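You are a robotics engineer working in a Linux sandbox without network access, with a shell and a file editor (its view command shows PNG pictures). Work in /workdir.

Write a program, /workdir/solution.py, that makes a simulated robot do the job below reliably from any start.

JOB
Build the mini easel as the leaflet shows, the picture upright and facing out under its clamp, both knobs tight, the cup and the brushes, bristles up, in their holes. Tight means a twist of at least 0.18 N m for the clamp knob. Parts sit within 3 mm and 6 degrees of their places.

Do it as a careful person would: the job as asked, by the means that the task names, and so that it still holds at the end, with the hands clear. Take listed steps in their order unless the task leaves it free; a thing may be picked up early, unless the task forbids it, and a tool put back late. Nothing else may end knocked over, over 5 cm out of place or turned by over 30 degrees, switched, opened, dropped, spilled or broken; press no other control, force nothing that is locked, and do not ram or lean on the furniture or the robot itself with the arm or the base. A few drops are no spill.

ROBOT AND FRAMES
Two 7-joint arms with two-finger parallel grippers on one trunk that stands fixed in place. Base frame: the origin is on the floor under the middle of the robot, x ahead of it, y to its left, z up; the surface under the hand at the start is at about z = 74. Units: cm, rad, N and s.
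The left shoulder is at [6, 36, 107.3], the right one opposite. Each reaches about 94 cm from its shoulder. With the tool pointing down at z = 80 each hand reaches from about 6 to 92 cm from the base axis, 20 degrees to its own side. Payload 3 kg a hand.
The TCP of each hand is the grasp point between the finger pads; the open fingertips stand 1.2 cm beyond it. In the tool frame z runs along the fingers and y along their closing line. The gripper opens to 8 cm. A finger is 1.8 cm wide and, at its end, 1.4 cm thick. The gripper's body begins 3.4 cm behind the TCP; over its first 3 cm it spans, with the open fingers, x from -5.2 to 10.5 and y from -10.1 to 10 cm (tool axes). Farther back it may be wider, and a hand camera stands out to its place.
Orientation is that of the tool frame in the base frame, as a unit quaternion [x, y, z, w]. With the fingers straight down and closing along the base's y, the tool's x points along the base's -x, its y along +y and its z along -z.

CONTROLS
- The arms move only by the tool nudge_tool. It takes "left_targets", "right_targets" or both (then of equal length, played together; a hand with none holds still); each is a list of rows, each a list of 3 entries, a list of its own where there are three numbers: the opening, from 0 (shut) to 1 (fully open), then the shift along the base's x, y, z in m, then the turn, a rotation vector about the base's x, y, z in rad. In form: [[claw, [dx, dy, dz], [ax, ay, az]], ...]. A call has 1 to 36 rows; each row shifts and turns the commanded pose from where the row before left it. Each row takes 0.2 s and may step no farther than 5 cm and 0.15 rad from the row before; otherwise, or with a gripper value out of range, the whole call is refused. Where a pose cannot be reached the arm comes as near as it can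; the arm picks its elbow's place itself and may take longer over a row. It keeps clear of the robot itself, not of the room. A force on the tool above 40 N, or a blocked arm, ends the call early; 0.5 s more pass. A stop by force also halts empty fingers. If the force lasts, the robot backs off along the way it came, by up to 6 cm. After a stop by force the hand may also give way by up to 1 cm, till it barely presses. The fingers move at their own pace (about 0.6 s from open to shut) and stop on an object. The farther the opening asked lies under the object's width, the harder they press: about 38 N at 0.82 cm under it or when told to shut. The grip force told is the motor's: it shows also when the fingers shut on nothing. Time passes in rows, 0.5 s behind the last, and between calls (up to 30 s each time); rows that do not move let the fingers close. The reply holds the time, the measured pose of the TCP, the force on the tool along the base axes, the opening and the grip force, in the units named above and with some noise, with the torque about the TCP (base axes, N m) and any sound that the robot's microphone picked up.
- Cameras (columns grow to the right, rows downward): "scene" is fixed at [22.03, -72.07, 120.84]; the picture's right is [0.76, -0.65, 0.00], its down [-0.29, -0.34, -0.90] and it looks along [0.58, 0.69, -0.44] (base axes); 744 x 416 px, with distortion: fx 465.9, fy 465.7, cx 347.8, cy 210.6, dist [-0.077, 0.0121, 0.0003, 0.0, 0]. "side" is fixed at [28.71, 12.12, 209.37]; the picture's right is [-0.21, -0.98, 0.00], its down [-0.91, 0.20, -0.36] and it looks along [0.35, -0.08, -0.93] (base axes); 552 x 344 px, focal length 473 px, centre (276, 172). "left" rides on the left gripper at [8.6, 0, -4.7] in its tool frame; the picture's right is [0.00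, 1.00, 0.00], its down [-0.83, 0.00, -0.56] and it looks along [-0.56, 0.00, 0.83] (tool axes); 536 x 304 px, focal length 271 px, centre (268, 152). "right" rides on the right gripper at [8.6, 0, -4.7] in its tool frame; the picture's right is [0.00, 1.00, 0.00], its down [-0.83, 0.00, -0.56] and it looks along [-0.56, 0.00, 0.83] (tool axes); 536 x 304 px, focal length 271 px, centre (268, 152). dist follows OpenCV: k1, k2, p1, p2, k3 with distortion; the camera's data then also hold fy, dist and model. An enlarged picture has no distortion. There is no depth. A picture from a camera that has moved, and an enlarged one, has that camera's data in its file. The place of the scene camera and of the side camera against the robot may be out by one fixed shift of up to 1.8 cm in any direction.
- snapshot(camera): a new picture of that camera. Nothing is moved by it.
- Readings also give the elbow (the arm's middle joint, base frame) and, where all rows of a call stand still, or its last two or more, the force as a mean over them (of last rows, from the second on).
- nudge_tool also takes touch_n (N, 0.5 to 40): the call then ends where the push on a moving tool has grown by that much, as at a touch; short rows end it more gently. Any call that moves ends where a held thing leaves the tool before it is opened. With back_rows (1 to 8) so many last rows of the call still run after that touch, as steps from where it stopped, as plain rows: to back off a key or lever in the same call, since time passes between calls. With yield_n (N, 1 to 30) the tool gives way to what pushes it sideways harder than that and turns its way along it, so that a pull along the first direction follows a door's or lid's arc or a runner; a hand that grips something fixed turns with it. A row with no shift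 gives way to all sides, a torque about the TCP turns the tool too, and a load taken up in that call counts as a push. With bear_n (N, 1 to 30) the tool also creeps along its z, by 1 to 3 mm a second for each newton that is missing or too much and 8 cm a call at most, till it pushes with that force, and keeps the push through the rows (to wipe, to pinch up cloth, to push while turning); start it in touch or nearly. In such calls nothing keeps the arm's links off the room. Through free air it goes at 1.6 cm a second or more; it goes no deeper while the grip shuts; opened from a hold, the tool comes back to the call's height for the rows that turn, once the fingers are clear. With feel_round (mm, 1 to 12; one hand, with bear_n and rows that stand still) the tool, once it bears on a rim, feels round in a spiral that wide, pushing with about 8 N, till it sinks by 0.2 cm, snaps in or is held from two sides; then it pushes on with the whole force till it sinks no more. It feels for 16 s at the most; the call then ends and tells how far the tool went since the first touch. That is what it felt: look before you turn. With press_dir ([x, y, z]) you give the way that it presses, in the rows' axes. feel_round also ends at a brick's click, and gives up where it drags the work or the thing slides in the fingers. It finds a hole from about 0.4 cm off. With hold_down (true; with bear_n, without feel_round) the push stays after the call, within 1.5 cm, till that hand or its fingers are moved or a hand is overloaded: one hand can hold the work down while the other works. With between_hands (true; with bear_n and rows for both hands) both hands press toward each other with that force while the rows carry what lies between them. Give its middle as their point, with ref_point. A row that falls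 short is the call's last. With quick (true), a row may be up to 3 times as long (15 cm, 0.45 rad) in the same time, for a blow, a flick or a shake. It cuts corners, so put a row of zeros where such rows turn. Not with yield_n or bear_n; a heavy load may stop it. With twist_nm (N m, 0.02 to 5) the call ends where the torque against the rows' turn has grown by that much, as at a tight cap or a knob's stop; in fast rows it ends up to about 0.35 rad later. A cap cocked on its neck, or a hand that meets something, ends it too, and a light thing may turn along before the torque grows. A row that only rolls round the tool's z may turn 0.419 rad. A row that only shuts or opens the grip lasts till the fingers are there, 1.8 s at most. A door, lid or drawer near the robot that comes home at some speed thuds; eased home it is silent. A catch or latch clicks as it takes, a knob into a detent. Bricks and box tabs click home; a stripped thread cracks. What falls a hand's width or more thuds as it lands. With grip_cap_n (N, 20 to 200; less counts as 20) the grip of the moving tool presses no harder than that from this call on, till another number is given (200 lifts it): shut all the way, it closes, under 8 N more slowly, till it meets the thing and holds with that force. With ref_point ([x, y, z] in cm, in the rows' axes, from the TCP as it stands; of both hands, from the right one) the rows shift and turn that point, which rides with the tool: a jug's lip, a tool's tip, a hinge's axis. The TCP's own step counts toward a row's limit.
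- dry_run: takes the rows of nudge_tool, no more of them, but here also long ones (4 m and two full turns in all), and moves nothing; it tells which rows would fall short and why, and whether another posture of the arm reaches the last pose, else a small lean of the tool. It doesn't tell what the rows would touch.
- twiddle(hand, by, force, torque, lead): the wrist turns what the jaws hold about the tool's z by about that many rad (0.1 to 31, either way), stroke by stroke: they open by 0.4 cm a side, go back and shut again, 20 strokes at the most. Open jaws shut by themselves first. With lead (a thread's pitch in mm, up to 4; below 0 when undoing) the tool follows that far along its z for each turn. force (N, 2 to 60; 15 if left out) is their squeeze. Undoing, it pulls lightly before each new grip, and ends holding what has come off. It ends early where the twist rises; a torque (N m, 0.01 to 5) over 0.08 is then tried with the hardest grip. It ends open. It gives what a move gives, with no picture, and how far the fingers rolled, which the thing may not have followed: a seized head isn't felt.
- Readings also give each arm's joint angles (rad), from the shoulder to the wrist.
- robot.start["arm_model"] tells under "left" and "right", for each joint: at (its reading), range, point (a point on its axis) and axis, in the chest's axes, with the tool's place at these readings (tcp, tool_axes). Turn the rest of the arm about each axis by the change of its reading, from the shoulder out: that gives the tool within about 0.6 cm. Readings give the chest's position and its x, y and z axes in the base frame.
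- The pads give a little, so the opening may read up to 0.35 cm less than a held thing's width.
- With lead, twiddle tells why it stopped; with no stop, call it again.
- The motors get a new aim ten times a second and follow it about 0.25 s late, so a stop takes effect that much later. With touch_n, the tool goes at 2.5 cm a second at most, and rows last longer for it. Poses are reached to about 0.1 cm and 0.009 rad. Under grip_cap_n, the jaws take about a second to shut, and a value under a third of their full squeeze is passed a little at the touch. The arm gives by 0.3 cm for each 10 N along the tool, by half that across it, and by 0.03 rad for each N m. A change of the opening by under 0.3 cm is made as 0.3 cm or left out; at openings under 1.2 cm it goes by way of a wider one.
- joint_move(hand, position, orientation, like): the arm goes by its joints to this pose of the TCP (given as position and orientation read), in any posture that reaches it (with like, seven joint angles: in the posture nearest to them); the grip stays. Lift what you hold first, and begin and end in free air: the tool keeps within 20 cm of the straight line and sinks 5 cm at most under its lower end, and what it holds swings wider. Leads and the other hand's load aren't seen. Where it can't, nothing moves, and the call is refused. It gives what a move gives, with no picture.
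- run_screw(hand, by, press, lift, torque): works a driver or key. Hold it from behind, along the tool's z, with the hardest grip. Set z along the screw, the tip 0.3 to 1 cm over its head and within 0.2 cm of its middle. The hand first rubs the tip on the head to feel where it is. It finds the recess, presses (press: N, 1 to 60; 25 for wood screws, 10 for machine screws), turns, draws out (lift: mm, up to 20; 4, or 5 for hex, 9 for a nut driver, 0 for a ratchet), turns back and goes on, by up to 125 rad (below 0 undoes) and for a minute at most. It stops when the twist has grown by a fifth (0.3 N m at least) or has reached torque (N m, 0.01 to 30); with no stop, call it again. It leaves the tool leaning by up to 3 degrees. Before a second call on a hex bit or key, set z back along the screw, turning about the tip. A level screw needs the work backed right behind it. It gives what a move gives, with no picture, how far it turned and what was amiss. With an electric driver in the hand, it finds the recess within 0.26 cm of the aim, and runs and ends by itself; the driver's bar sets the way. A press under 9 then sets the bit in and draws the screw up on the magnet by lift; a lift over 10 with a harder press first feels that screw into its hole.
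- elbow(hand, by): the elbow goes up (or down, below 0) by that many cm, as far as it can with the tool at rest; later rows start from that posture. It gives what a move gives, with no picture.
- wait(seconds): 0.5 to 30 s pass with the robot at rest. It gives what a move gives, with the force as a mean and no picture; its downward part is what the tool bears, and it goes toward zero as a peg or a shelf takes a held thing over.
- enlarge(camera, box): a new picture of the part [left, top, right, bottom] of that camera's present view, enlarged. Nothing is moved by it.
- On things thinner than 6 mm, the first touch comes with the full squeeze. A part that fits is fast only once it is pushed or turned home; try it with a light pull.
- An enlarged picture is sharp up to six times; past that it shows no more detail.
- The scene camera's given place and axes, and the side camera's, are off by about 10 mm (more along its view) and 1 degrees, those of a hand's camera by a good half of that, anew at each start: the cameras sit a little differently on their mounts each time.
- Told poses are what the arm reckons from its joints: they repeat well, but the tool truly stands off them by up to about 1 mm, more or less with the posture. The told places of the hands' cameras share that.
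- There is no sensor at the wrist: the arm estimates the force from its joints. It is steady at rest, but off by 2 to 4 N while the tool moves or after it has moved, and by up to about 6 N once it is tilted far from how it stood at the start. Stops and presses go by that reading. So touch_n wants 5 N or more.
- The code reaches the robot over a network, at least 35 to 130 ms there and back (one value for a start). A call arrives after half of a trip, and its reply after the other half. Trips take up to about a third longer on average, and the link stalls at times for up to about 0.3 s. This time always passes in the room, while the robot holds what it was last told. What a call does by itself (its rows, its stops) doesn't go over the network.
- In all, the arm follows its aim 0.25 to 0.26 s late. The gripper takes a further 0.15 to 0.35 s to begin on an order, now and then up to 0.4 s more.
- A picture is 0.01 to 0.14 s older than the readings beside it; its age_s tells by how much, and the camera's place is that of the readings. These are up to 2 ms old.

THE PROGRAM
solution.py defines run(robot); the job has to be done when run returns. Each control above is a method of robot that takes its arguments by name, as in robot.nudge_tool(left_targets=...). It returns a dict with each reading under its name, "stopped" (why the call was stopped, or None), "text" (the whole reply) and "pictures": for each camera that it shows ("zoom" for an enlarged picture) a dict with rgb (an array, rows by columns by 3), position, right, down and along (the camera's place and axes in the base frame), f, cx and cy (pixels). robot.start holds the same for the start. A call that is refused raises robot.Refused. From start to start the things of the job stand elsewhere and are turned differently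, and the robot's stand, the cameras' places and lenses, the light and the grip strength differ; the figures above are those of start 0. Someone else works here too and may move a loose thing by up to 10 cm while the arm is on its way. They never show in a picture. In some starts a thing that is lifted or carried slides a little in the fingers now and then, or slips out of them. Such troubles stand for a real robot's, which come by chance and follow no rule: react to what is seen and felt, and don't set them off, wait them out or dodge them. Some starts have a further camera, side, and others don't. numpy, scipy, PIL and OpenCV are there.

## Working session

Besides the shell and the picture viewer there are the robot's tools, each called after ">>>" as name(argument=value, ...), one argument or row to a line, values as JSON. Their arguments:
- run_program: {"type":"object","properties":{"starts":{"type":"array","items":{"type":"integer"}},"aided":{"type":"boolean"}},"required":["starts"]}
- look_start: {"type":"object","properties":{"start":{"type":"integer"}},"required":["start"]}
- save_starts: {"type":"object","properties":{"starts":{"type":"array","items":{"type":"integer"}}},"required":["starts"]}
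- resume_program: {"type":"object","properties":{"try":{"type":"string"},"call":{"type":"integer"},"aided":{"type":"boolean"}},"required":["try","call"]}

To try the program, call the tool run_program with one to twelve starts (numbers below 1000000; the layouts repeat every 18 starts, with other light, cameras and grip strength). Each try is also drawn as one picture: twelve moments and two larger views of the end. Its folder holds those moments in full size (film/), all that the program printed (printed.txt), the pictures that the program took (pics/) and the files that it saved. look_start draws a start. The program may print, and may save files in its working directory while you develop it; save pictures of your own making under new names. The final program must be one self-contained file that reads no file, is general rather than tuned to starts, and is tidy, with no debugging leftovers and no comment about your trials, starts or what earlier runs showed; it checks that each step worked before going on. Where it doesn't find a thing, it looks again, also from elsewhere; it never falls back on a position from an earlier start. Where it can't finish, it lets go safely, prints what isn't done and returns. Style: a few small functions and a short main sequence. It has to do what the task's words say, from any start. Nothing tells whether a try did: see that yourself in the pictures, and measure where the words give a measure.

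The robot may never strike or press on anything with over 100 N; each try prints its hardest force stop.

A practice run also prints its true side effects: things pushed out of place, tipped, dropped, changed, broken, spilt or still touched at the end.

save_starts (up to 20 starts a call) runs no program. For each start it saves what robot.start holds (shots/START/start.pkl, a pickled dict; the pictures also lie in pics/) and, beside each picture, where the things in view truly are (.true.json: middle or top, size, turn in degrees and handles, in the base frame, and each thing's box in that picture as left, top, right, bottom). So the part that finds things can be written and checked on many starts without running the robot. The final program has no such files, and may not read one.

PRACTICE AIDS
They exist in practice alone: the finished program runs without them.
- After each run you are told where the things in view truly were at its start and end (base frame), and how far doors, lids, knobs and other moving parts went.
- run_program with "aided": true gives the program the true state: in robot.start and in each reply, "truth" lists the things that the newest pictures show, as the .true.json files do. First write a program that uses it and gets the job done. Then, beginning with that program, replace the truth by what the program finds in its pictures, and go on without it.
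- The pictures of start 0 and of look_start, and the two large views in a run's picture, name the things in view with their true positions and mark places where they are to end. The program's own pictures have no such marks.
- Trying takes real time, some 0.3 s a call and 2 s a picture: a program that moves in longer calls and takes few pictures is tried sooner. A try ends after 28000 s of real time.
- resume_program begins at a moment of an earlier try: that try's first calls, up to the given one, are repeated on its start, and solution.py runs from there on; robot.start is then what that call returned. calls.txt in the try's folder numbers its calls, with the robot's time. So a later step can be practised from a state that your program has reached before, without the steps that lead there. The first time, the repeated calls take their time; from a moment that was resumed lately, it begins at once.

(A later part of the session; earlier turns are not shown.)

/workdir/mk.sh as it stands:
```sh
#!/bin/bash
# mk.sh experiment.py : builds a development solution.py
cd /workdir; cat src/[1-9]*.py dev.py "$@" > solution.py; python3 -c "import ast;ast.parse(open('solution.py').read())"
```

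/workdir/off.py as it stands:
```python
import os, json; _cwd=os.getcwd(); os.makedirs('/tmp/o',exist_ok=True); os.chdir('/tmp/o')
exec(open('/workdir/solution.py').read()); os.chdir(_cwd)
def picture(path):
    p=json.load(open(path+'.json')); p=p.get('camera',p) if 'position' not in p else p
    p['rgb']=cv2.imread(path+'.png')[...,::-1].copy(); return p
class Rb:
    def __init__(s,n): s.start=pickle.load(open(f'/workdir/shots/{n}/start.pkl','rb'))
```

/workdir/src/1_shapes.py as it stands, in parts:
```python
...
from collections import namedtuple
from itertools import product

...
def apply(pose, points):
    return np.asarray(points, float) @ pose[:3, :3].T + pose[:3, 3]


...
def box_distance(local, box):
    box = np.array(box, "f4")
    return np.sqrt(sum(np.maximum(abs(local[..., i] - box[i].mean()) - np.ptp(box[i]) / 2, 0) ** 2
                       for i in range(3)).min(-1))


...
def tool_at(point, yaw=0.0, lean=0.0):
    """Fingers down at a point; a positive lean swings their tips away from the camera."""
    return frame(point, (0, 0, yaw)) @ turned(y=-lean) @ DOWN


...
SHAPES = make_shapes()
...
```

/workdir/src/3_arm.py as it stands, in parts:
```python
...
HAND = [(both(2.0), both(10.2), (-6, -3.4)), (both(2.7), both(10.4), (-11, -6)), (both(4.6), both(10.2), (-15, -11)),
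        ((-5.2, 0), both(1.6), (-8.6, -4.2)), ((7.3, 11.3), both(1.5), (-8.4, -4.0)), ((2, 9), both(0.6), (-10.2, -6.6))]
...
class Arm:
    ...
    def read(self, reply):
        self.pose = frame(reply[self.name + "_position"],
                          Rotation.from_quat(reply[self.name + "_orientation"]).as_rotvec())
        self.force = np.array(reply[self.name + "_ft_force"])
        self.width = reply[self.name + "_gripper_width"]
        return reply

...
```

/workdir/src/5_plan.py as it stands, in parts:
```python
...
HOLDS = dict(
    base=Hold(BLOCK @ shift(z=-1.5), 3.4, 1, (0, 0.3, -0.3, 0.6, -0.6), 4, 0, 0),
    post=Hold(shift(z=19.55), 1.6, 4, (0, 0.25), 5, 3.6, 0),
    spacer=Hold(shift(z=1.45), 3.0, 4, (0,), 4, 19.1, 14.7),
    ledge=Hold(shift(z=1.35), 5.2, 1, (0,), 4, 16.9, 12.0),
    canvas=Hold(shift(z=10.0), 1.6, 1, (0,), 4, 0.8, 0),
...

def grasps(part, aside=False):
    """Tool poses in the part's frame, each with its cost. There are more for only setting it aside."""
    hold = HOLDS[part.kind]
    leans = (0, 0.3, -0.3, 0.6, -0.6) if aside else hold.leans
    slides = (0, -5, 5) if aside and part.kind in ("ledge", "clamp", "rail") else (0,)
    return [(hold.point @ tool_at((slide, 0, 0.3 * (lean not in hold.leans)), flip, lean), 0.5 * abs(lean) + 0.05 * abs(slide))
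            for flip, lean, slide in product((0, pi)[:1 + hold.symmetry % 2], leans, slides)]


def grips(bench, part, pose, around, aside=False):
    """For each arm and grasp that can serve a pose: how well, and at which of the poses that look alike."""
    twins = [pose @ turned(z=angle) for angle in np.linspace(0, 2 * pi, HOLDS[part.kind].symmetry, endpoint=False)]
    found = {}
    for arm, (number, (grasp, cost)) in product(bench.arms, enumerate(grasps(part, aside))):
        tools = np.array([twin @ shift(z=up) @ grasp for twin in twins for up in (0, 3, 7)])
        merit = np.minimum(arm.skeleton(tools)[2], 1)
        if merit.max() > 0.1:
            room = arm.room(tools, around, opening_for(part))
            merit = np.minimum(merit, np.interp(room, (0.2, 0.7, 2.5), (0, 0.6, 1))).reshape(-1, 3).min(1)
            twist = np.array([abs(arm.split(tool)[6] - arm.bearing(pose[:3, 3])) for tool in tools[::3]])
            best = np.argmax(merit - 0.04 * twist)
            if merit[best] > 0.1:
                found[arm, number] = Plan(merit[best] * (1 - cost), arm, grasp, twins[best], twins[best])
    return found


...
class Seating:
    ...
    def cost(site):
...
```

```bash
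cd /workdir; python3 - <<'E'
s=open('src/5_plan.py').read()
old=s[s.index("def grasps("):s.index("def grips(")]
new='''@cache
def grasps(kind, aside):
    """Tool poses in a part's frame, each with its cost. There are more for only moving it on the table."""
    hold, found = HOLDS[kind], []
    leans = (0, 0.3, -0.3, 0.5, -0.5) if aside else hold.leans
    slides = (0, -4, 4) if aside and kind in ("base", "ledge", "clamp", "rail") else (0,)
    for flip, lean, slide in product((0, pi)[:1 + hold.symmetry % 2], leans, slides):
        grasp = hold.point @ tool_at((slide, 0, 0.3 * (lean not in hold.leans)), flip, lean)
        if min(box_distance(apply(inv(grasp), SHAPES[kind].skin), box) for box in HAND) > 0.15:
            found.append((grasp, 0.5 * abs(lean) + 0.06 * abs(slide)))
    return found


'''
s=s.replace(old,new).replace("enumerate(grasps(part, aside))","enumerate(grasps(part.kind, aside or part is bench.base))").replace("(0, 0.3, -0.3, 0.6, -0.6), 4, 0, 0)","(0,), 4, 0, 0)")
open('src/5_plan.py','w').write(s)
E
sed -i 's/^from itertools import product/from functools import cache\nfrom itertools import product/' src/1_shapes.py
./mk.sh x0.py; python3 -c "
exec(open('off.py').read())
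for k in HOLDS: print(k,len(grasps(k,False)),len(grasps(k,True)),[round(float(min(box_distance(apply(inv(g), SHAPES[k].skin), box) for box in HAND)),2) for g,c in grasps(k,False)])
"; python3 t8.py 18 28 21 24 > /tmp/a & python3 t8.py 32 31 22 27 >/tmp/b; wait; cat /tmp/a /tmp/b
```

```text
base 2 26 [1.9, 1.9]
post 2 5 [0.35, 0.38]
spacer 1 5 [2.65]
ledge 2 28 [2.87, 2.87]
canvas 2 10 [2.4, 2.4]
clamp 2 26 [3.15, 3.15]
rail 1 14 [3.55]
knob 1 5 [3.0]
cup 2 5 [2.6, 2.04]
brush 2 5 [0.4, 0.39]
18 13/3s [58.  4.] spacer>(50,44) knob>(66,48) | baL0.6 poL0.9 poL1.0 spL0.5 spL0.6 leL0.7 caR0.6 clR0.6 raR0.7 knL0.8 knR0.5 cuL0.8 brL0.8 brL0.5
28 16/8s [62.  0.] ledge>(66,40) cup>(46,-32)* rail>(50,-20) knob>(74,-44) | baR0.5 poL0.8 poL0.9 spL0.6 spR0.6 leL0.8 caR0.6 clR0.7 raR0.3 knL0.7 knR0.8 cuR0.7 brL0.8 brL0.5
21 14/3s [58. -8.] knob>(38,-12) | baL1.0 poL0.5 poL1.0 spR0.6 spR0.5 leL0.6 caR0.6 clR0.7 raR0.7 knL0.7 knR0.7 cuR0.8 brL0.9 brR0.6
24 14/3s [58.  8.] spacer>(42,28) cup>(58,-36) | baL1.0 poL0.9 poL1.0 spL0.5 spR0.6 leL0.7 caR0.6 clL0.7 raL0.9 knL0.6 knL0.8 cuR0.8 brL0.9 brL0.6
32 8/8s [58. -4.] ledge>(66,52) clamp>(74,-44) knob>(50,-28) cup>(58,28) | baR0.5 poL0.9 poL1.0 spL0.5 spR0.6 leL0.8 caR0.4 clR0.8 raR0.9 knL0.8 knR0.7 cuL0.8 brL0.9 brL0.4
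31 14/2s [58.  4.] cup>(62,-44) | baL0.8 poL0.9 poL1.0 spL0.5 spL0.6 leL0.8 caR0.6 clR0.7 raR0.7 knL0.8 knL0.8 cuR0.8 brL0.9 brL0.5
22 17/7s [58. -4.] cup>(62,48)* ledge>(46,48) knob>(50,-44) | baR0.8 poL0.9 poL1.0 spL0.6 spR0.6 leL0.7 caR0.6 clR0.7 raR0.8 knR0.8 knR0.7 cuL0.8 brL0.9 brR0.7
27 14/2s [62.  4.] knob>(46,-40) | baL1.0 poL0.7 poL0.9 spL0.6 spR0.6 leL0.7 caR0.6 clL0.8 raL0.8 knL0.7 knR0.4 cuL0.8 brL0.8 brL0.6
```

```bash
cd /workdir && ls && wc -l src/*.py && cat src/1_shapes.py
```

```text
dev.py
e1.py
e2.py
e3.py
e4.py
geo1.py
geo2.py
geo3.py
geo4.py
he.pkl
lib0.py
mk.sh
mont.py
off.py
pics
runs
shots
showlog.py
solution.py
src
src_old
src_old2
start0
t1.py
t2.py
t3.py
t4.py
t5.py
t6.py
t7.py
t8.py
t9.py
view
vis0.py
x0.py
x1.py
x2.py
x3.py
x4.py
x5.py
x6.py
x7.py
x8.py
  238 src/1_shapes.py
  132 src/2_vision.py
  195 src/3_arm.py
  191 src/4_find.py
  136 src/5_plan.py
  892 total
"""Builds the mini easel with two arms and their hand cameras.

Lengths are in cm, poses are 4 x 4 matrices in the robot's base frame. Every part has an
edge model that is fitted to the pictures: on the table, in the fingers and in its seat.
"""
from collections import namedtuple
from functools import cache
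from itertools import product

import cv2
import numpy as np
from numpy import pi
from numpy.linalg import inv, norm
from scipy.spatial.transform import Rotation


class Trouble(Exception):
    """A step did not work."""


# ---------------------------------------------------------------- frames

def frame(at=(0, 0, 0), turn=(0, 0, 0)):
    pose = np.eye(4)
    pose[:3, :3] = Rotation.from_rotvec(turn).as_matrix()
    pose[:3, 3] = at
    return pose


def shift(x=0.0, y=0.0, z=0.0):
    return frame((x, y, z))


def turned(x=0.0, y=0.0, z=0.0):
    return frame(turn=(x, y, z))


def apply(pose, points):
    return np.asarray(points, float) @ pose[:3, :3].T + pose[:3, 3]


def turn_of(pose):
    return Rotation.from_matrix(pose[:3, :3]).as_rotvec()


def unit(vectors):
    return vectors / (norm(vectors, axis=-1, keepdims=True) + 1e-12)


def dot(a, b):
    return (a * b).sum(-1, keepdims=True)


def heading(pose):
    return np.arctan2(pose[1, 0], pose[0, 0])


def wrap(angle):
    return (angle + pi) % (2 * pi) - pi


def gap(a, b):
    """Distance and angle between two poses."""
    return norm(a[:3, 3] - b[:3, 3]), norm(turn_of(inv(a) @ b))


def box_distance(local, box):
    box = np.array(box, "f4")
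    return np.sqrt(sum(np.maximum(abs(local[..., i] - box[i].mean()) - np.ptp(box[i]) / 2, 0) ** 2
                       for i in range(3)).min(-1))


DOWN = np.diag([-1.0, 1.0, -1.0, 1.0])


def tool_at(point, yaw=0.0, lean=0.0):
    """Fingers down at a point; a positive lean swings their tips away from the camera."""
    return frame(point, (0, 0, yaw)) @ turned(y=-lean) @ DOWN


# ---------------------------------------------------------------- the parts

class Shape:
    """Points on a part's edges (for the pictures), its convex solids, and points on its skin."""

    def __init__(self, spacing=0.25):
        self.spacing = spacing
        self.edge, self.way, self.skin = np.zeros((3, 0, 3))
        self.solids, self.corners, self.tubes = [], [], []

    def line(self, a, b):
        a, b = np.asarray(a, float), np.asarray(b, float)
        count = int(np.clip(norm(b - a) / self.spacing, 2, 36))
        self.edge = np.vstack([self.edge, np.linspace(a, b, count + 2)[1:-1]])
        self.way = np.vstack([self.way, np.tile((b - a) / norm(b - a), (count, 1))])

    def loop(self, corners):
        for a, b in zip(corners, np.roll(corners, -1, 0)):
            self.line(a, b)
        return self

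    def square(self, middle, width, pose=np.eye(4)):
        return self.loop(apply(pose, np.c_[polygon(4, width / 2 ** 0.5, pi / 4), np.zeros(4)] + middle))

    def ring(self, middle, radius):
        spokes = np.pad(polygon(int(np.clip(50 * radius, 16, 48)), 1.0), ((0, 0), (0, 1)))
        self.edge = np.vstack([self.edge, middle + radius * spokes])
        self.way = np.vstack([self.way, np.cross([0, 0, 1], spokes)])
        return self

    def prism(self, outline, z, pose=np.eye(4), edges="low top side"):
        low, top = (apply(pose, np.c_[outline, np.full(len(outline), h)]) for h in z)
        for name, corners in (("low", low), ("top", top)):
            if name in edges:
                self.loop(corners)
        if "side" in edges:
            for a, b in zip(low, top):
                self.line(a, b)
        up, after = pose[:3, 2], np.roll(low, -1, 0)
        out = np.cross(after - low, up)
        out /= norm(out, axis=1)[:, None]
        self.solids.append((np.vstack([out, up, -up]), np.r_[(out * low).sum(1), up @ top[0], -up @ low[0]]))
        self.corners.append(np.vstack([low, top]))
        rim = np.vstack([np.linspace(a, b, int(norm(b - a) / 1.5) + 1, endpoint=False) for a, b in zip(low, after)])
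        levels = np.linspace(0, z[1] - z[0], int((z[1] - z[0]) / 1.5) + 2)
        lid = top.mean(0) + (rim[::3] - low.mean(0)) / 2
        self.skin = np.vstack([self.skin, lid] + [rim + h * up for h in levels])
        return self

    def box(self, x, y, z, pose=np.eye(4), edges="low top side"):
        return self.prism([(x[1], y[1]), (x[0], y[1]), (x[0], y[0]), (x[1], y[0])], z, pose, edges)

    def tube(self, radius, z):
        self.tubes.append((radius, z))
        return self.prism(polygon(12, radius), z, edges="")

    @property
    def bounds(self):
        return np.c_[self.skin.min(0), self.skin.max(0)]

    def outline(self, eye):
        """Edge points and their directions as seen from eye, with the flanks of round pieces."""
        points, ways = [self.edge], [self.way]
        for (radius, z), side in product(self.tubes, (1, -1)):
            angle = np.arctan2(eye[1], eye[0]) + side * np.arccos(min(0.99, radius / (norm(eye[:2]) + 1e-9)))
            heights = np.linspace(z[0], z[1], int((z[1] - z[0]) / self.spacing) + 2)[1:-1]
            points.append(np.c_[np.tile(polygon(1, radius, angle), (len(heights), 1)), heights])
            ways.append(np.tile([0.0, 0.0, 1.0], (len(heights), 1)))
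        return np.vstack(points), np.vstack(ways)

    def hides(self, points, eye, swell=-0.03):
        hidden = np.zeros(len(points), bool)
        for normals, offsets in self.solids:
            slope = (eye - points) @ normals.T + 1e-12
            meets = (offsets + swell - points @ normals.T) / slope
            hidden |= np.where(slope < 0, meets, 0).max(1) < np.where(slope > 0, meets, 1).min(1)
        return hidden


def polygon(corners, radius, start=0.0):
    angles = start + np.arange(corners) * 2 * pi / corners
    return radius * np.c_[np.cos(angles), np.sin(angles)]


def both(half):
    return -half, half


# Each part's origin is the middle of its underside; x runs along it and y toward its back.
BLOCK = frame((0, 3.365, 5.11), (-np.radians(10), 0, 0))   # top of the base's leaning socket block
RISER = BLOCK @ shift(z=-3.6)                               # midway between the posts' feet
TRAY = 3.35
CUP_HOLE = shift(6.2, -5.96, TRAY)
BRUSH_HOLES = shift(-8.0, -5.96, TRAY), shift(-3.5, -5.96, TRAY)
POST_X = -6.0, 6.0
POST_WOOD, POST_TIP = 20.7, 22.7
LEDGE_HOLES, CLAMP_HOLES = 1.0, 0.85


def make_shapes():
    base = Shape(0.3).box(both(10), both(8.75), (0.3, 1.3))
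    base.box(both(10), (-8.75, -3.27), (1.3, TRAY), edges="top side")
    base.box(both(8.5), both(1.7), (-3.5, 0), BLOCK, edges="top side").ring(CUP_HOLE[:3, 3], 2.06)
    ledge = Shape().box(both(8.5), both(2.6), (0, 1.2)).box(both(8.5), (-2.6, -2.02), (1.2, 1.88), edges="top side")
    clamp = Shape().box(both(8.5), both(2.55), (0.5, 1.7))
    for lip in ((-2.55, -2.05), (2.05, 2.55)):
        clamp.box(both(8.5), lip, (0, 0.5), edges="low side")
    rail = Shape().box(both(8.5), both(1.2), (0, 1.2))
    for x, hole in zip(POST_X, BRUSH_HOLES):
        base.square((x, 0, -0.02), 1.63, BLOCK).ring(hole[:3, 3], 0.63)
        ledge.square((x, LEDGE_HOLES, 1.18), 1.69)
        clamp.square((x, CLAMP_HOLES, 1.68), 1.69)
        rail.ring((x, 0, 1.2), 0.5)
    post = Shape(0.12).box(both(0.8), both(0.8), (0.2, 20.1), edges="low side").square((0, 0, POST_WOOD), 1.24)
    for x, y in product((-1, 1), repeat=2):
        post.line((0.8 * x, 0.8 * y, 20.1), (0.62 * x, 0.62 * y, POST_WOOD))
    post.box(both(0.6), both(0.6), (20.1, POST_WOOD), edges="").tube(0.28, (POST_WOOD, POST_TIP - 0.1))
    post.ring((0, 0, POST_WOOD), 0.28).ring((0, 0, POST_TIP - 0.08), 0.28)
    stand = Shape().box(both(6), both(3.5), (0, 0.6))
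    for wall in ((-2.1, -0.9), (0.9, 2.1)):
        stand.box(both(6), wall, (0.6, 2.6), edges="top side")
    return dict(
        base=base, ledge=ledge, clamp=clamp, rail=rail, post=post, stand=stand,
        spacer=Shape(0.15).box(both(1.5), both(1.5), (0, 2.2)).square((0, 0, 2.18), 1.8),
        knob=Shape(0.15).prism(polygon(10, 1.4), (0.6, 1.9), edges="low top").ring((0, 0, 1.9), 0.33).tube(0.8, (0, 0.6)),
        cup=Shape(0.15).tube(2.0, (0, 4.8)).ring((0, 0, 4.8), 2.0).ring((0, 0, 4.8), 1.79).ring((0, 0, 0.1), 2.0),
        brush=Shape(0.2).tube(0.6, (0.4, 7.0)).tube(0.5, (9.45, 11.0)).ring((0, 0, 9.45), 0.5)
        .prism(polygon(8, 0.5), (7.0, 13.5), edges=""),
        canvas=Shape().box(both(7.5), both(0.8), (0, 11)),
        rack=Shape(0.3).box(both(10), both(3.5), (0, 3)),
        leaflet=Shape(1.0).box(both(21), (0, 0.1), (0, 29.7), turned(x=-0.47)).box(both(21), (3, 20), (0, 1), edges=""))


SHAPES = make_shapes()
NOWHERE = shift(x=-1000)


class Part:
    """A thing on the table. It rides with its holder: another part, a hand or nothing."""

    def __init__(self, kind, pose=NOWHERE, holder=None, seat=None):
        self.kind, self.shape, self.seat = kind, SHAPES[kind], seat
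        self.put(pose, holder)

    def put(self, pose, holder=None):
        self.holder, self.offset = holder, inv(holder.pose) @ pose if holder else pose

    @property
    def pose(self):
        return self.holder.pose @ self.offset if self.holder else self.offset

    @property
    def skin(self):
        return apply(self.pose, self.shape.skin)

    def distance(self, points):
        """How near these points come to the box around the part."""
        return box_distance(apply(inv(self.pose), points), self.shape.bounds)
```

```bash
cd /workdir && cat src/2_vision.py src/3_arm.py
```

```text
# ---------------------------------------------------------------- fitting shapes to pictures

def camera_pose(picture):
    axes = np.array([picture["right"], picture["down"], picture["along"]]).T
    return frame(picture["position"], Rotation.from_matrix(axes).as_rotvec())


def framed(camera, lens, points):
    focal, centre, size = lens
    seen = apply(inv(camera), points)
    pixels = focal * seen[:, :2] / np.maximum(seen[:, 2:], 1e-3) + centre
    return (seen[:, 2] > 1) & (pixels > 3).all(1) & (pixels < size - 4).all(1)


def outlines(parts):
    return [(part.shape, part.pose) for part in parts]


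def hidden(points, camera, blockers, swell=-0.03):
    behind = np.zeros(len(points), bool)
    for shape, pose in blockers:
        behind |= shape.hides(apply(inv(pose), points), apply(inv(pose), camera[:3, 3]), swell)
    return behind


class View:
    """A picture of a hand's camera with the tool's pose at that moment."""

    def __init__(self, arm, picture):
        self.arm, self.rgb, self.focal = arm, picture["rgb"], picture["f"]
        self.centre = np.array([picture["cx"], picture["cy"]]) - 0.5
        self.tool = camera_pose(picture) @ inv(arm.told_mount)
        self.tool[:3, 3] = arm.pose[:3, 3]
        self.fingers = finger_shape(arm.width)
        self.image = cv2.GaussianBlur(np.sqrt(self.rgb.astype("f4") / 255), (0, 0), 0.7)

    @property
    def camera(self):
        return self.tool @ self.arm.mount

    def pixels(self, seen):
        return self.focal * seen[..., :2] / np.maximum(seen[..., 2:], 1e-3) + self.centre

    def sample(self, image, pixels):
        pixels = pixels.astype("f4")
        return cv2.remap(image, pixels[..., 0], pixels[..., 1], cv2.INTER_LINEAR, borderMode=cv2.BORDER_REPLICATE)

    def shows(self, points, blockers=()):
        """Which of these points lie in the picture with nothing known in front of them."""
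        free = framed(self.camera, (self.focal, self.centre, np.array(self.rgb.shape[1::-1])), points)
        free[free] = ~hidden(points[free], self.camera, [(self.fingers, self.tool), *blockers])
        return free

    def nearest_edges(self, pixels, normals, reach):
        """Offset along each normal to the best colour edge within reach, and that edge's strength."""
        steps = np.arange(-np.ceil(reach) - 2, np.ceil(reach) + 2.1, 0.5)
        lines = pixels[:, None] + steps[:, None] * normals[:, None]
        along = normals[:, None, ::-1] * (1, -1)
        profile = sum(self.sample(self.image, lines + k * along) for k in (-2, 0, 2)) / 3
        slope, steps = norm(profile[:, 4:] - profile[:, :-4], axis=2), steps[3:-3]
        before, here, after = slope[:, :-2], slope[:, 1:-1], slope[:, 2:]
        merit = np.sqrt(here) * np.exp(-(steps / reach) ** 2) * ((here >= after) & (here > before))
        best = np.arange(len(merit)), merit.argmax(1)
        fine = 0.25 * (before - after)[best] / np.minimum((before - 2 * here + after)[best], -1e-9)
        return steps[best[1]] + np.clip(fine, -0.5, 0.5), here[best] * (merit[best] > 0)


def finger_shape(width):
    fingers = Shape()
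    for y in ((width / 2 + 0.1, width / 2 + 2.1), (-width / 2 - 2.1, -width / 2 - 0.1)):
        fingers.box(both(1.1), y, (-3.4, 1.35), edges="")
    return fingers


def match_edges(view, shape, pose, reach, blockers):
    """For the visible edge points: place, the direction in space that the picture measures, miss and weight."""
    camera = view.camera
    points, ways = shape.outline(apply(inv(pose), camera[:3, 3]))
    points, ways = apply(pose, points), ways @ pose[:3, :3].T
    free = view.shows(points, [(shape, pose), *blockers])
    if free.sum() < 4:
        return None
    points, ways = points[free], ways[free]
    seen = apply(inv(camera), points)
    pixels = view.pixels(seen)
    along = view.pixels(apply(inv(camera), points + 0.01 * ways)) - pixels
    normals = along[:, ::-1] * (-1, 1) / (norm(along, axis=1)[:, None] + 1e-9)
    window = max(2.0, reach * view.focal / np.median(seen[:, 2]))
    miss, strength = view.nearest_edges(pixels, normals, window)
    slope = view.focal / seen[:, 2:] * np.c_[normals, -(normals * seen[:, :2]).sum(1) / seen[:, 2]]
    unit = window / 3
    return points, slope @ camera[:3, :3].T / unit, miss / unit, np.clip((strength - 0.015) / 0.05, 0, 1)


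def levers(points, slopes, pivot):
    """How the measured misses change when the points shift and turn with the pivot frame."""
    local = slopes @ pivot[:3, :3]
    return np.c_[local, np.cross(apply(inv(pivot), points), local)]


FLAT = (1, 1, 0, 0, 0, 0.3)                         # freedom of a part that lies on the table
MOUNT_PLAY = (1, 1, 1, 0.02, 0.02, 0.02)


def fit(shape, pose, views, play=FLAT, reach=0.6, pivot=None, blockers=(), calibrate=False):
    """Moves pose till the shape's edges lie on those in the views; gives it with the match of each edge point.

    play is the doubt in the three shifts and turns of the pivot frame. With calibrate, the
    camera's seat on its hand is fitted as well.
    """
    pivot = pose if pivot is None else pivot
    stiffness = 1 / (np.r_[play, np.multiply(MOUNT_PLAY, calibrate)] + 1e-6) ** 2
    total = np.zeros(12)
    for window in np.geomspace(reach, 0.06, 8):
        found = [(v, match_edges(v, shape, pose, window, blockers)) for v in views]
        found = [(np.c_[levers(*m[:2], pivot), -levers(*m[:2], v.camera)], m[2], m[3]) for v, m in found if m]
        if not found:
            return pose, np.zeros(1)
        jacobian, miss, weight = (np.concatenate(column) for column in zip(*found))
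        step = np.zeros(12)
        for _ in range(8):
            trust = 0.1 * weight / (1 + (miss - jacobian @ step) ** 2) ** 2
            step = np.linalg.solve(jacobian.T @ (jacobian * trust[:, None]) + np.diag(stiffness),
                                   jacobian.T @ (trust * miss) - stiffness * total)
        total += step
        moved = pivot @ frame(step[:3], step[3:6])
        pose, pivot = moved @ inv(pivot) @ pose, moved
        if calibrate:
            views[0].arm.mount = views[0].arm.mount @ frame(step[6:9], step[9:])
    return pose, weight * (abs(miss - jacobian @ step) < 2)


# ---------------------------------------------------------------- the arms

UPPER_ARM, FOREARM, WRIST_BACK, WRIST_OUT = 32.66, 39.28, 20.7, 8.8
HAND = [(both(2.0), both(10.2), (-6, -3.4)), (both(2.7), both(10.4), (-11, -6)), (both(4.6), both(10.2), (-15, -11)),
        ((-5.2, 0), both(1.6), (-8.6, -4.2)), ((7.3, 11.3), both(1.5), (-8.4, -4.0)), ((2, 9), both(0.6), (-10.2, -6.6))]
BERTH = 3.0                                         # room that a travelling arm likes to have


def finger_boxes(opening):
    return [(both(0.95), sorted(side * (opening / 2 + np.array(y))), z)
            for side in (1, -1) for y, z in (((0, 1.5), (-1, 1.2)), ((0, 2.6), (-3.4, -1)))]


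def link_distance(points, a, b):
    """Least distance of the points from each of the lines a to b."""
    offset, line = points - a[:, None].astype("f4"), (b - a).astype("f4")[:, None]
    share = np.clip((offset * line).sum(2) / (line ** 2).sum(2), 0, 1)
    return norm(offset - share[..., None] * line, axis=2).min(1)


class Arm:
    """One arm: its readings, its commanded pose, its camera, and where it can go."""

    def __init__(self, robot, name, bench):
        self.robot, self.name, self.bench, self.side = robot, name, bench, 1 if name == "left" else -1
        start, picture = robot.start, robot.start["pictures"][name]
        model = start["arm_model"][name]
        self.shoulder = np.add(model["point"][0], start["chest position"])
        self.mid_twist = self.side * np.mean(model["range"][6])
        tool = frame(np.add(model["tcp"], start["chest position"]),
                     Rotation.from_matrix(np.transpose(model["tool_axes"])).as_rotvec())
        self.told_mount = inv(tool) @ camera_pose(picture)
        self.mount = self.told_mount.copy()
        self.lens = picture["f"], np.array([picture["cx"], picture["cy"]]), np.array(picture["rgb"].shape[1::-1])
        self.read(start)
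        self.aim, self.claw = self.pose, 1.0

    def read(self, reply):
        self.pose = frame(reply[self.name + "_position"],
                          Rotation.from_quat(reply[self.name + "_orientation"]).as_rotvec())
        self.force = np.array(reply[self.name + "_ft_force"])
        self.width = reply[self.name + "_gripper_width"]
        return reply

    @property
    def load(self):
        return next((part for part in self.bench.parts if part.holder is self), None)

    def bearing(self, point):
        return np.arctan2(*(point - self.shoulder)[1::-1])

    def skeleton(self, tools):
        """Elbow and wrist at these tool poses, and the ease of each: over 0 is in reach, 1 is comfortable."""
        along = tools[:, :3, 2]
        hub = tools[:, :3, 3] - WRIST_BACK * along
        ahead = (hub - self.shoulder) * (1, 1, 0)
        out = ahead = unit(ahead - dot(ahead, along) * along)
        for _ in range(2):
            wrist = hub - WRIST_OUT * out
            span, ray = norm(wrist - self.shoulder, axis=1), unit(wrist - self.shoulder)
            up = unit((0, 0, 1) - ray[:, 2:] * ray)
            dip = np.arccos(np.clip((FOREARM ** 2 + span ** 2 - UPPER_ARM ** 2) / (2 * FOREARM * span), -1, 1))[:, None]
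            elbow = wrist - FOREARM * (np.cos(dip) * ray - np.sin(dip) * up)
            forearm = np.cos(dip + 0.21) * ray - np.sin(dip + 0.21) * up
            bend = dot(forearm, ahead)
            out = unit(forearm - dot(forearm, along) * along + np.maximum(0, 0.2 - bend) * ahead)
        twist = np.arctan2(-dot(out, tools[:, :3, 1]), -dot(out, tools[:, :3, 0]))[:, 0]
        ease = [(71 - span) / 4, (span - 17) / 12, (bend[:, 0] + 0.55) / 0.9, (2.6 - abs(wrap(twist - self.mid_twist))) / 0.5]
        return elbow, wrist, np.min(ease, axis=0)

    def room(self, tools, parts, opening, load=None):
        """The arm's least distance from these parts, the table and the wall at each tool pose."""
        tools = np.asarray(tools)
        points = np.vstack([part.skin for part in parts] + [NOWHERE[:3, 3]]).astype("f4")
        elbow, wrist, ease = self.skeleton(tools)
        room = [np.where(ease > 0, 99, -1), link_distance(points, wrist, elbow) - 7,
                link_distance(points, *(tools[:, :3, 3] - back * tools[:, :3, 2] for back in (15, 26))) - 4.7]
        near = (points > tools[:, :3, 3].min(0) - 28).all(1) & (points < tools[:, :3, 3].max(0) + 28).all(1)
        points = np.vstack([points[near], points[-1]])
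        bodies = [(tools, HAND, 0), (tools, finger_boxes(opening), BERTH)]
        if load:
            bodies.append((tools @ load.offset, [load.shape.bounds], 0))
        for poses, boxes, low_allowance in bodies:
            local = (points - poses[:, None, :3, 3].astype("f4")) @ poses[:, :3, :3].astype("f4")
            room += [box_distance(local, box) for box in boxes]
            corners = np.vstack([list(product(*box)) for box in boxes]) @ poses[:, :3, :3].swapaxes(1, 2) + poses[:, None, :3, 3]
            room += [corners[..., 2].min(1) - self.bench.table + low_allowance, self.bench.wall - corners[..., 0].max(1)]
        return np.min(room, axis=0)

    def split(self, pose):
        """A pose as place, tilt and yaw, the yaw within the range of the wrist."""
        tilt = unit(np.cross([0, 0, -1], pose[:3, 2])) * np.arccos(np.clip(-pose[2, 2], -1, 1))
        middle = self.bearing(pose[:3, 3]) + self.mid_twist
        return np.r_[pose[:3, 3], tilt, middle + wrap(heading(turned(*-tilt) @ pose @ DOWN) - middle)]

    def path(self, start, goals, step, gentle=True):
        """Poses along straight legs through the goals; gentle legs begin and end slowly."""
        poses = []
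        for a, b in zip(map(self.split, [start, *goals]), map(self.split, goals)):
            count = max(norm((b - a)[:3]) / step, (norm((b - a)[3:6]) + abs(b - a)[6]) / 0.13, 0.1)
            shares = np.linspace(0, 1, int(np.ceil(count * (1.5 if gentle else 1))) + 1)[1:, None]
            shares = shares ** 2 * (3 - 2 * shares) if gentle else shares
            poses += [frame(p[:3], p[3:6]) @ turned(z=p[6]) @ DOWN for p in a + shares * (b - a)]
        return poses

    def route(self, goal):
        """Way points to a goal that keep the arm and its load clear of everything."""
        start, load, dice = self.aim, self.load, np.random.default_rng(0)
        others = [part for part in self.bench.parts if part is not load]
        routes = [[goal]]
        for height in max(start[2, 3], goal[2, 3]) + np.array([0, 5, 10, 16, 24]):
            routes.append([shift(z=height - end[2, 3]) @ end for end in (start, goal)] + [goal])
        for _ in range(40):
            routes.append([shift(*dice.uniform((-25, -12, 0), (3, 12, 25))) @ end for end in (start, goal)] + [goal])
        least = 0.7 * min(1.5, *self.room([start, goal], others, self.width, load))
        best, best_squeeze = None, np.inf
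        for route in routes:
            room = self.room(self.path(start, route, 2.0, gentle=False), others, self.width, load)
            squeeze = (np.maximum(0, BERTH - room) ** 2).sum()
            if room.min() >= least and squeeze < best_squeeze - 1:
                best, best_squeeze = route, squeeze
            if best_squeeze < 1 + 6 * np.maximum(0, BERTH - room[[0, -1]]).sum() ** 2:
                break
        if best is None or least <= 0:
            raise Trouble(f"no clear way for the {self.name} hand")
        return best

    def rows(self, poses):
        return {self.name + "_targets": [[self.claw, ((b - a)[:3, 3] / 100).tolist(), turn_of(b @ inv(a)).tolist()]
                                         for a, b in zip([self.aim] + poses, poses)]}

    def play(self, poses, **options):
        """Sends the tool through these poses; gives the reason if the call was stopped."""
        for first in range(0, len(poses), 36):
            batch = poses[first:first + 36]
            stopped = self.read(self.robot.nudge_tool(**self.rows(batch), **options))["stopped"]
            off = gap(self.pose, batch[-1])
            self.aim = self.pose if stopped or off[0] > 0.2 or off[1] > 0.015 else batch[-1]
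            if stopped:
                return stopped
        return None

    def go(self, *goals, step=1.5):
        stopped = self.play(self.path(self.aim, goals, step))
        if stopped or gap(self.pose, goals[-1])[0] > 1:
            raise Trouble(f"the {self.name} hand did not arrive: {stopped or 'out of reach'}")

    def travel(self, goal):
        self.go(*self.route(goal), step=3.0 if self.load else 4.0)
        self.rest()

    def feel(self, goal, force=8):
        """Goes slowly toward a goal till it touches; tells whether it did."""
        return bool(self.play(self.path(self.aim, [goal], 0.25, gentle=False), touch_n=force))

    def bring(self, seat, force=8):
        """Shifts the load's origin to a seat's without turning; tells whether it touched on the way."""
        touched = self.feel(shift(*(seat - self.load.pose)[:3, 3]) @ self.aim, force)
        self.rest()
        return touched

    def grip(self, width, **options):
        self.claw = float(np.clip(width / 8, 0, 1))
        self.play([self.aim], **options)

    def rest(self, seconds=0.5):
        self.read(self.robot.wait(seconds=seconds))

    def park(self):
        self.travel(tool_at((38, 48 * self.side, self.bench.table + 38)))

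    def look(self, points=None, margin=1.0):
        """A picture of the resting hand's camera, enlarged to show these points."""
        if points is None:
            return View(self, self.robot.snapshot(camera=self.name)["pictures"][self.name])
        focal, centre, size = self.lens
        seen = apply(inv(self.pose @ self.mount), points)
        pixels = np.clip(focal * seen[:, :2] / np.maximum(seen[:, 2:], 1) + centre, 0, size)
        span = np.ptp(pixels, axis=0) + 2 * margin * focal / max(seen[:, 2].mean(), 1)
        half = size / 2 * np.clip((span / size).max(), 1 / 6, 1)
        middle = np.clip((pixels.min(0) + pixels.max(0)) / 2, half, size - half)
        box = np.r_[middle - half, middle + half].tolist()
        return View(self, self.robot.enlarge(camera=self.name, box=box)["pictures"]["zoom"])

    def sees(self, tool, points, blockers):
        """The share of the points that the camera would see from a tool pose."""
        camera, blockers = tool @ self.mount, [(finger_shape(self.width), tool), *blockers]
        return np.mean(framed(camera, self.lens, points) & ~hidden(points, camera, blockers))

    def vantage(self, point, distance, yaw, lean):
        """The tool pose from which the camera looks straight at a point."""
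        tool = tool_at((0, 0, 0), yaw, lean)
        return shift(*(point - apply(tool @ self.mount, (0, 0, distance)))) @ tool
```

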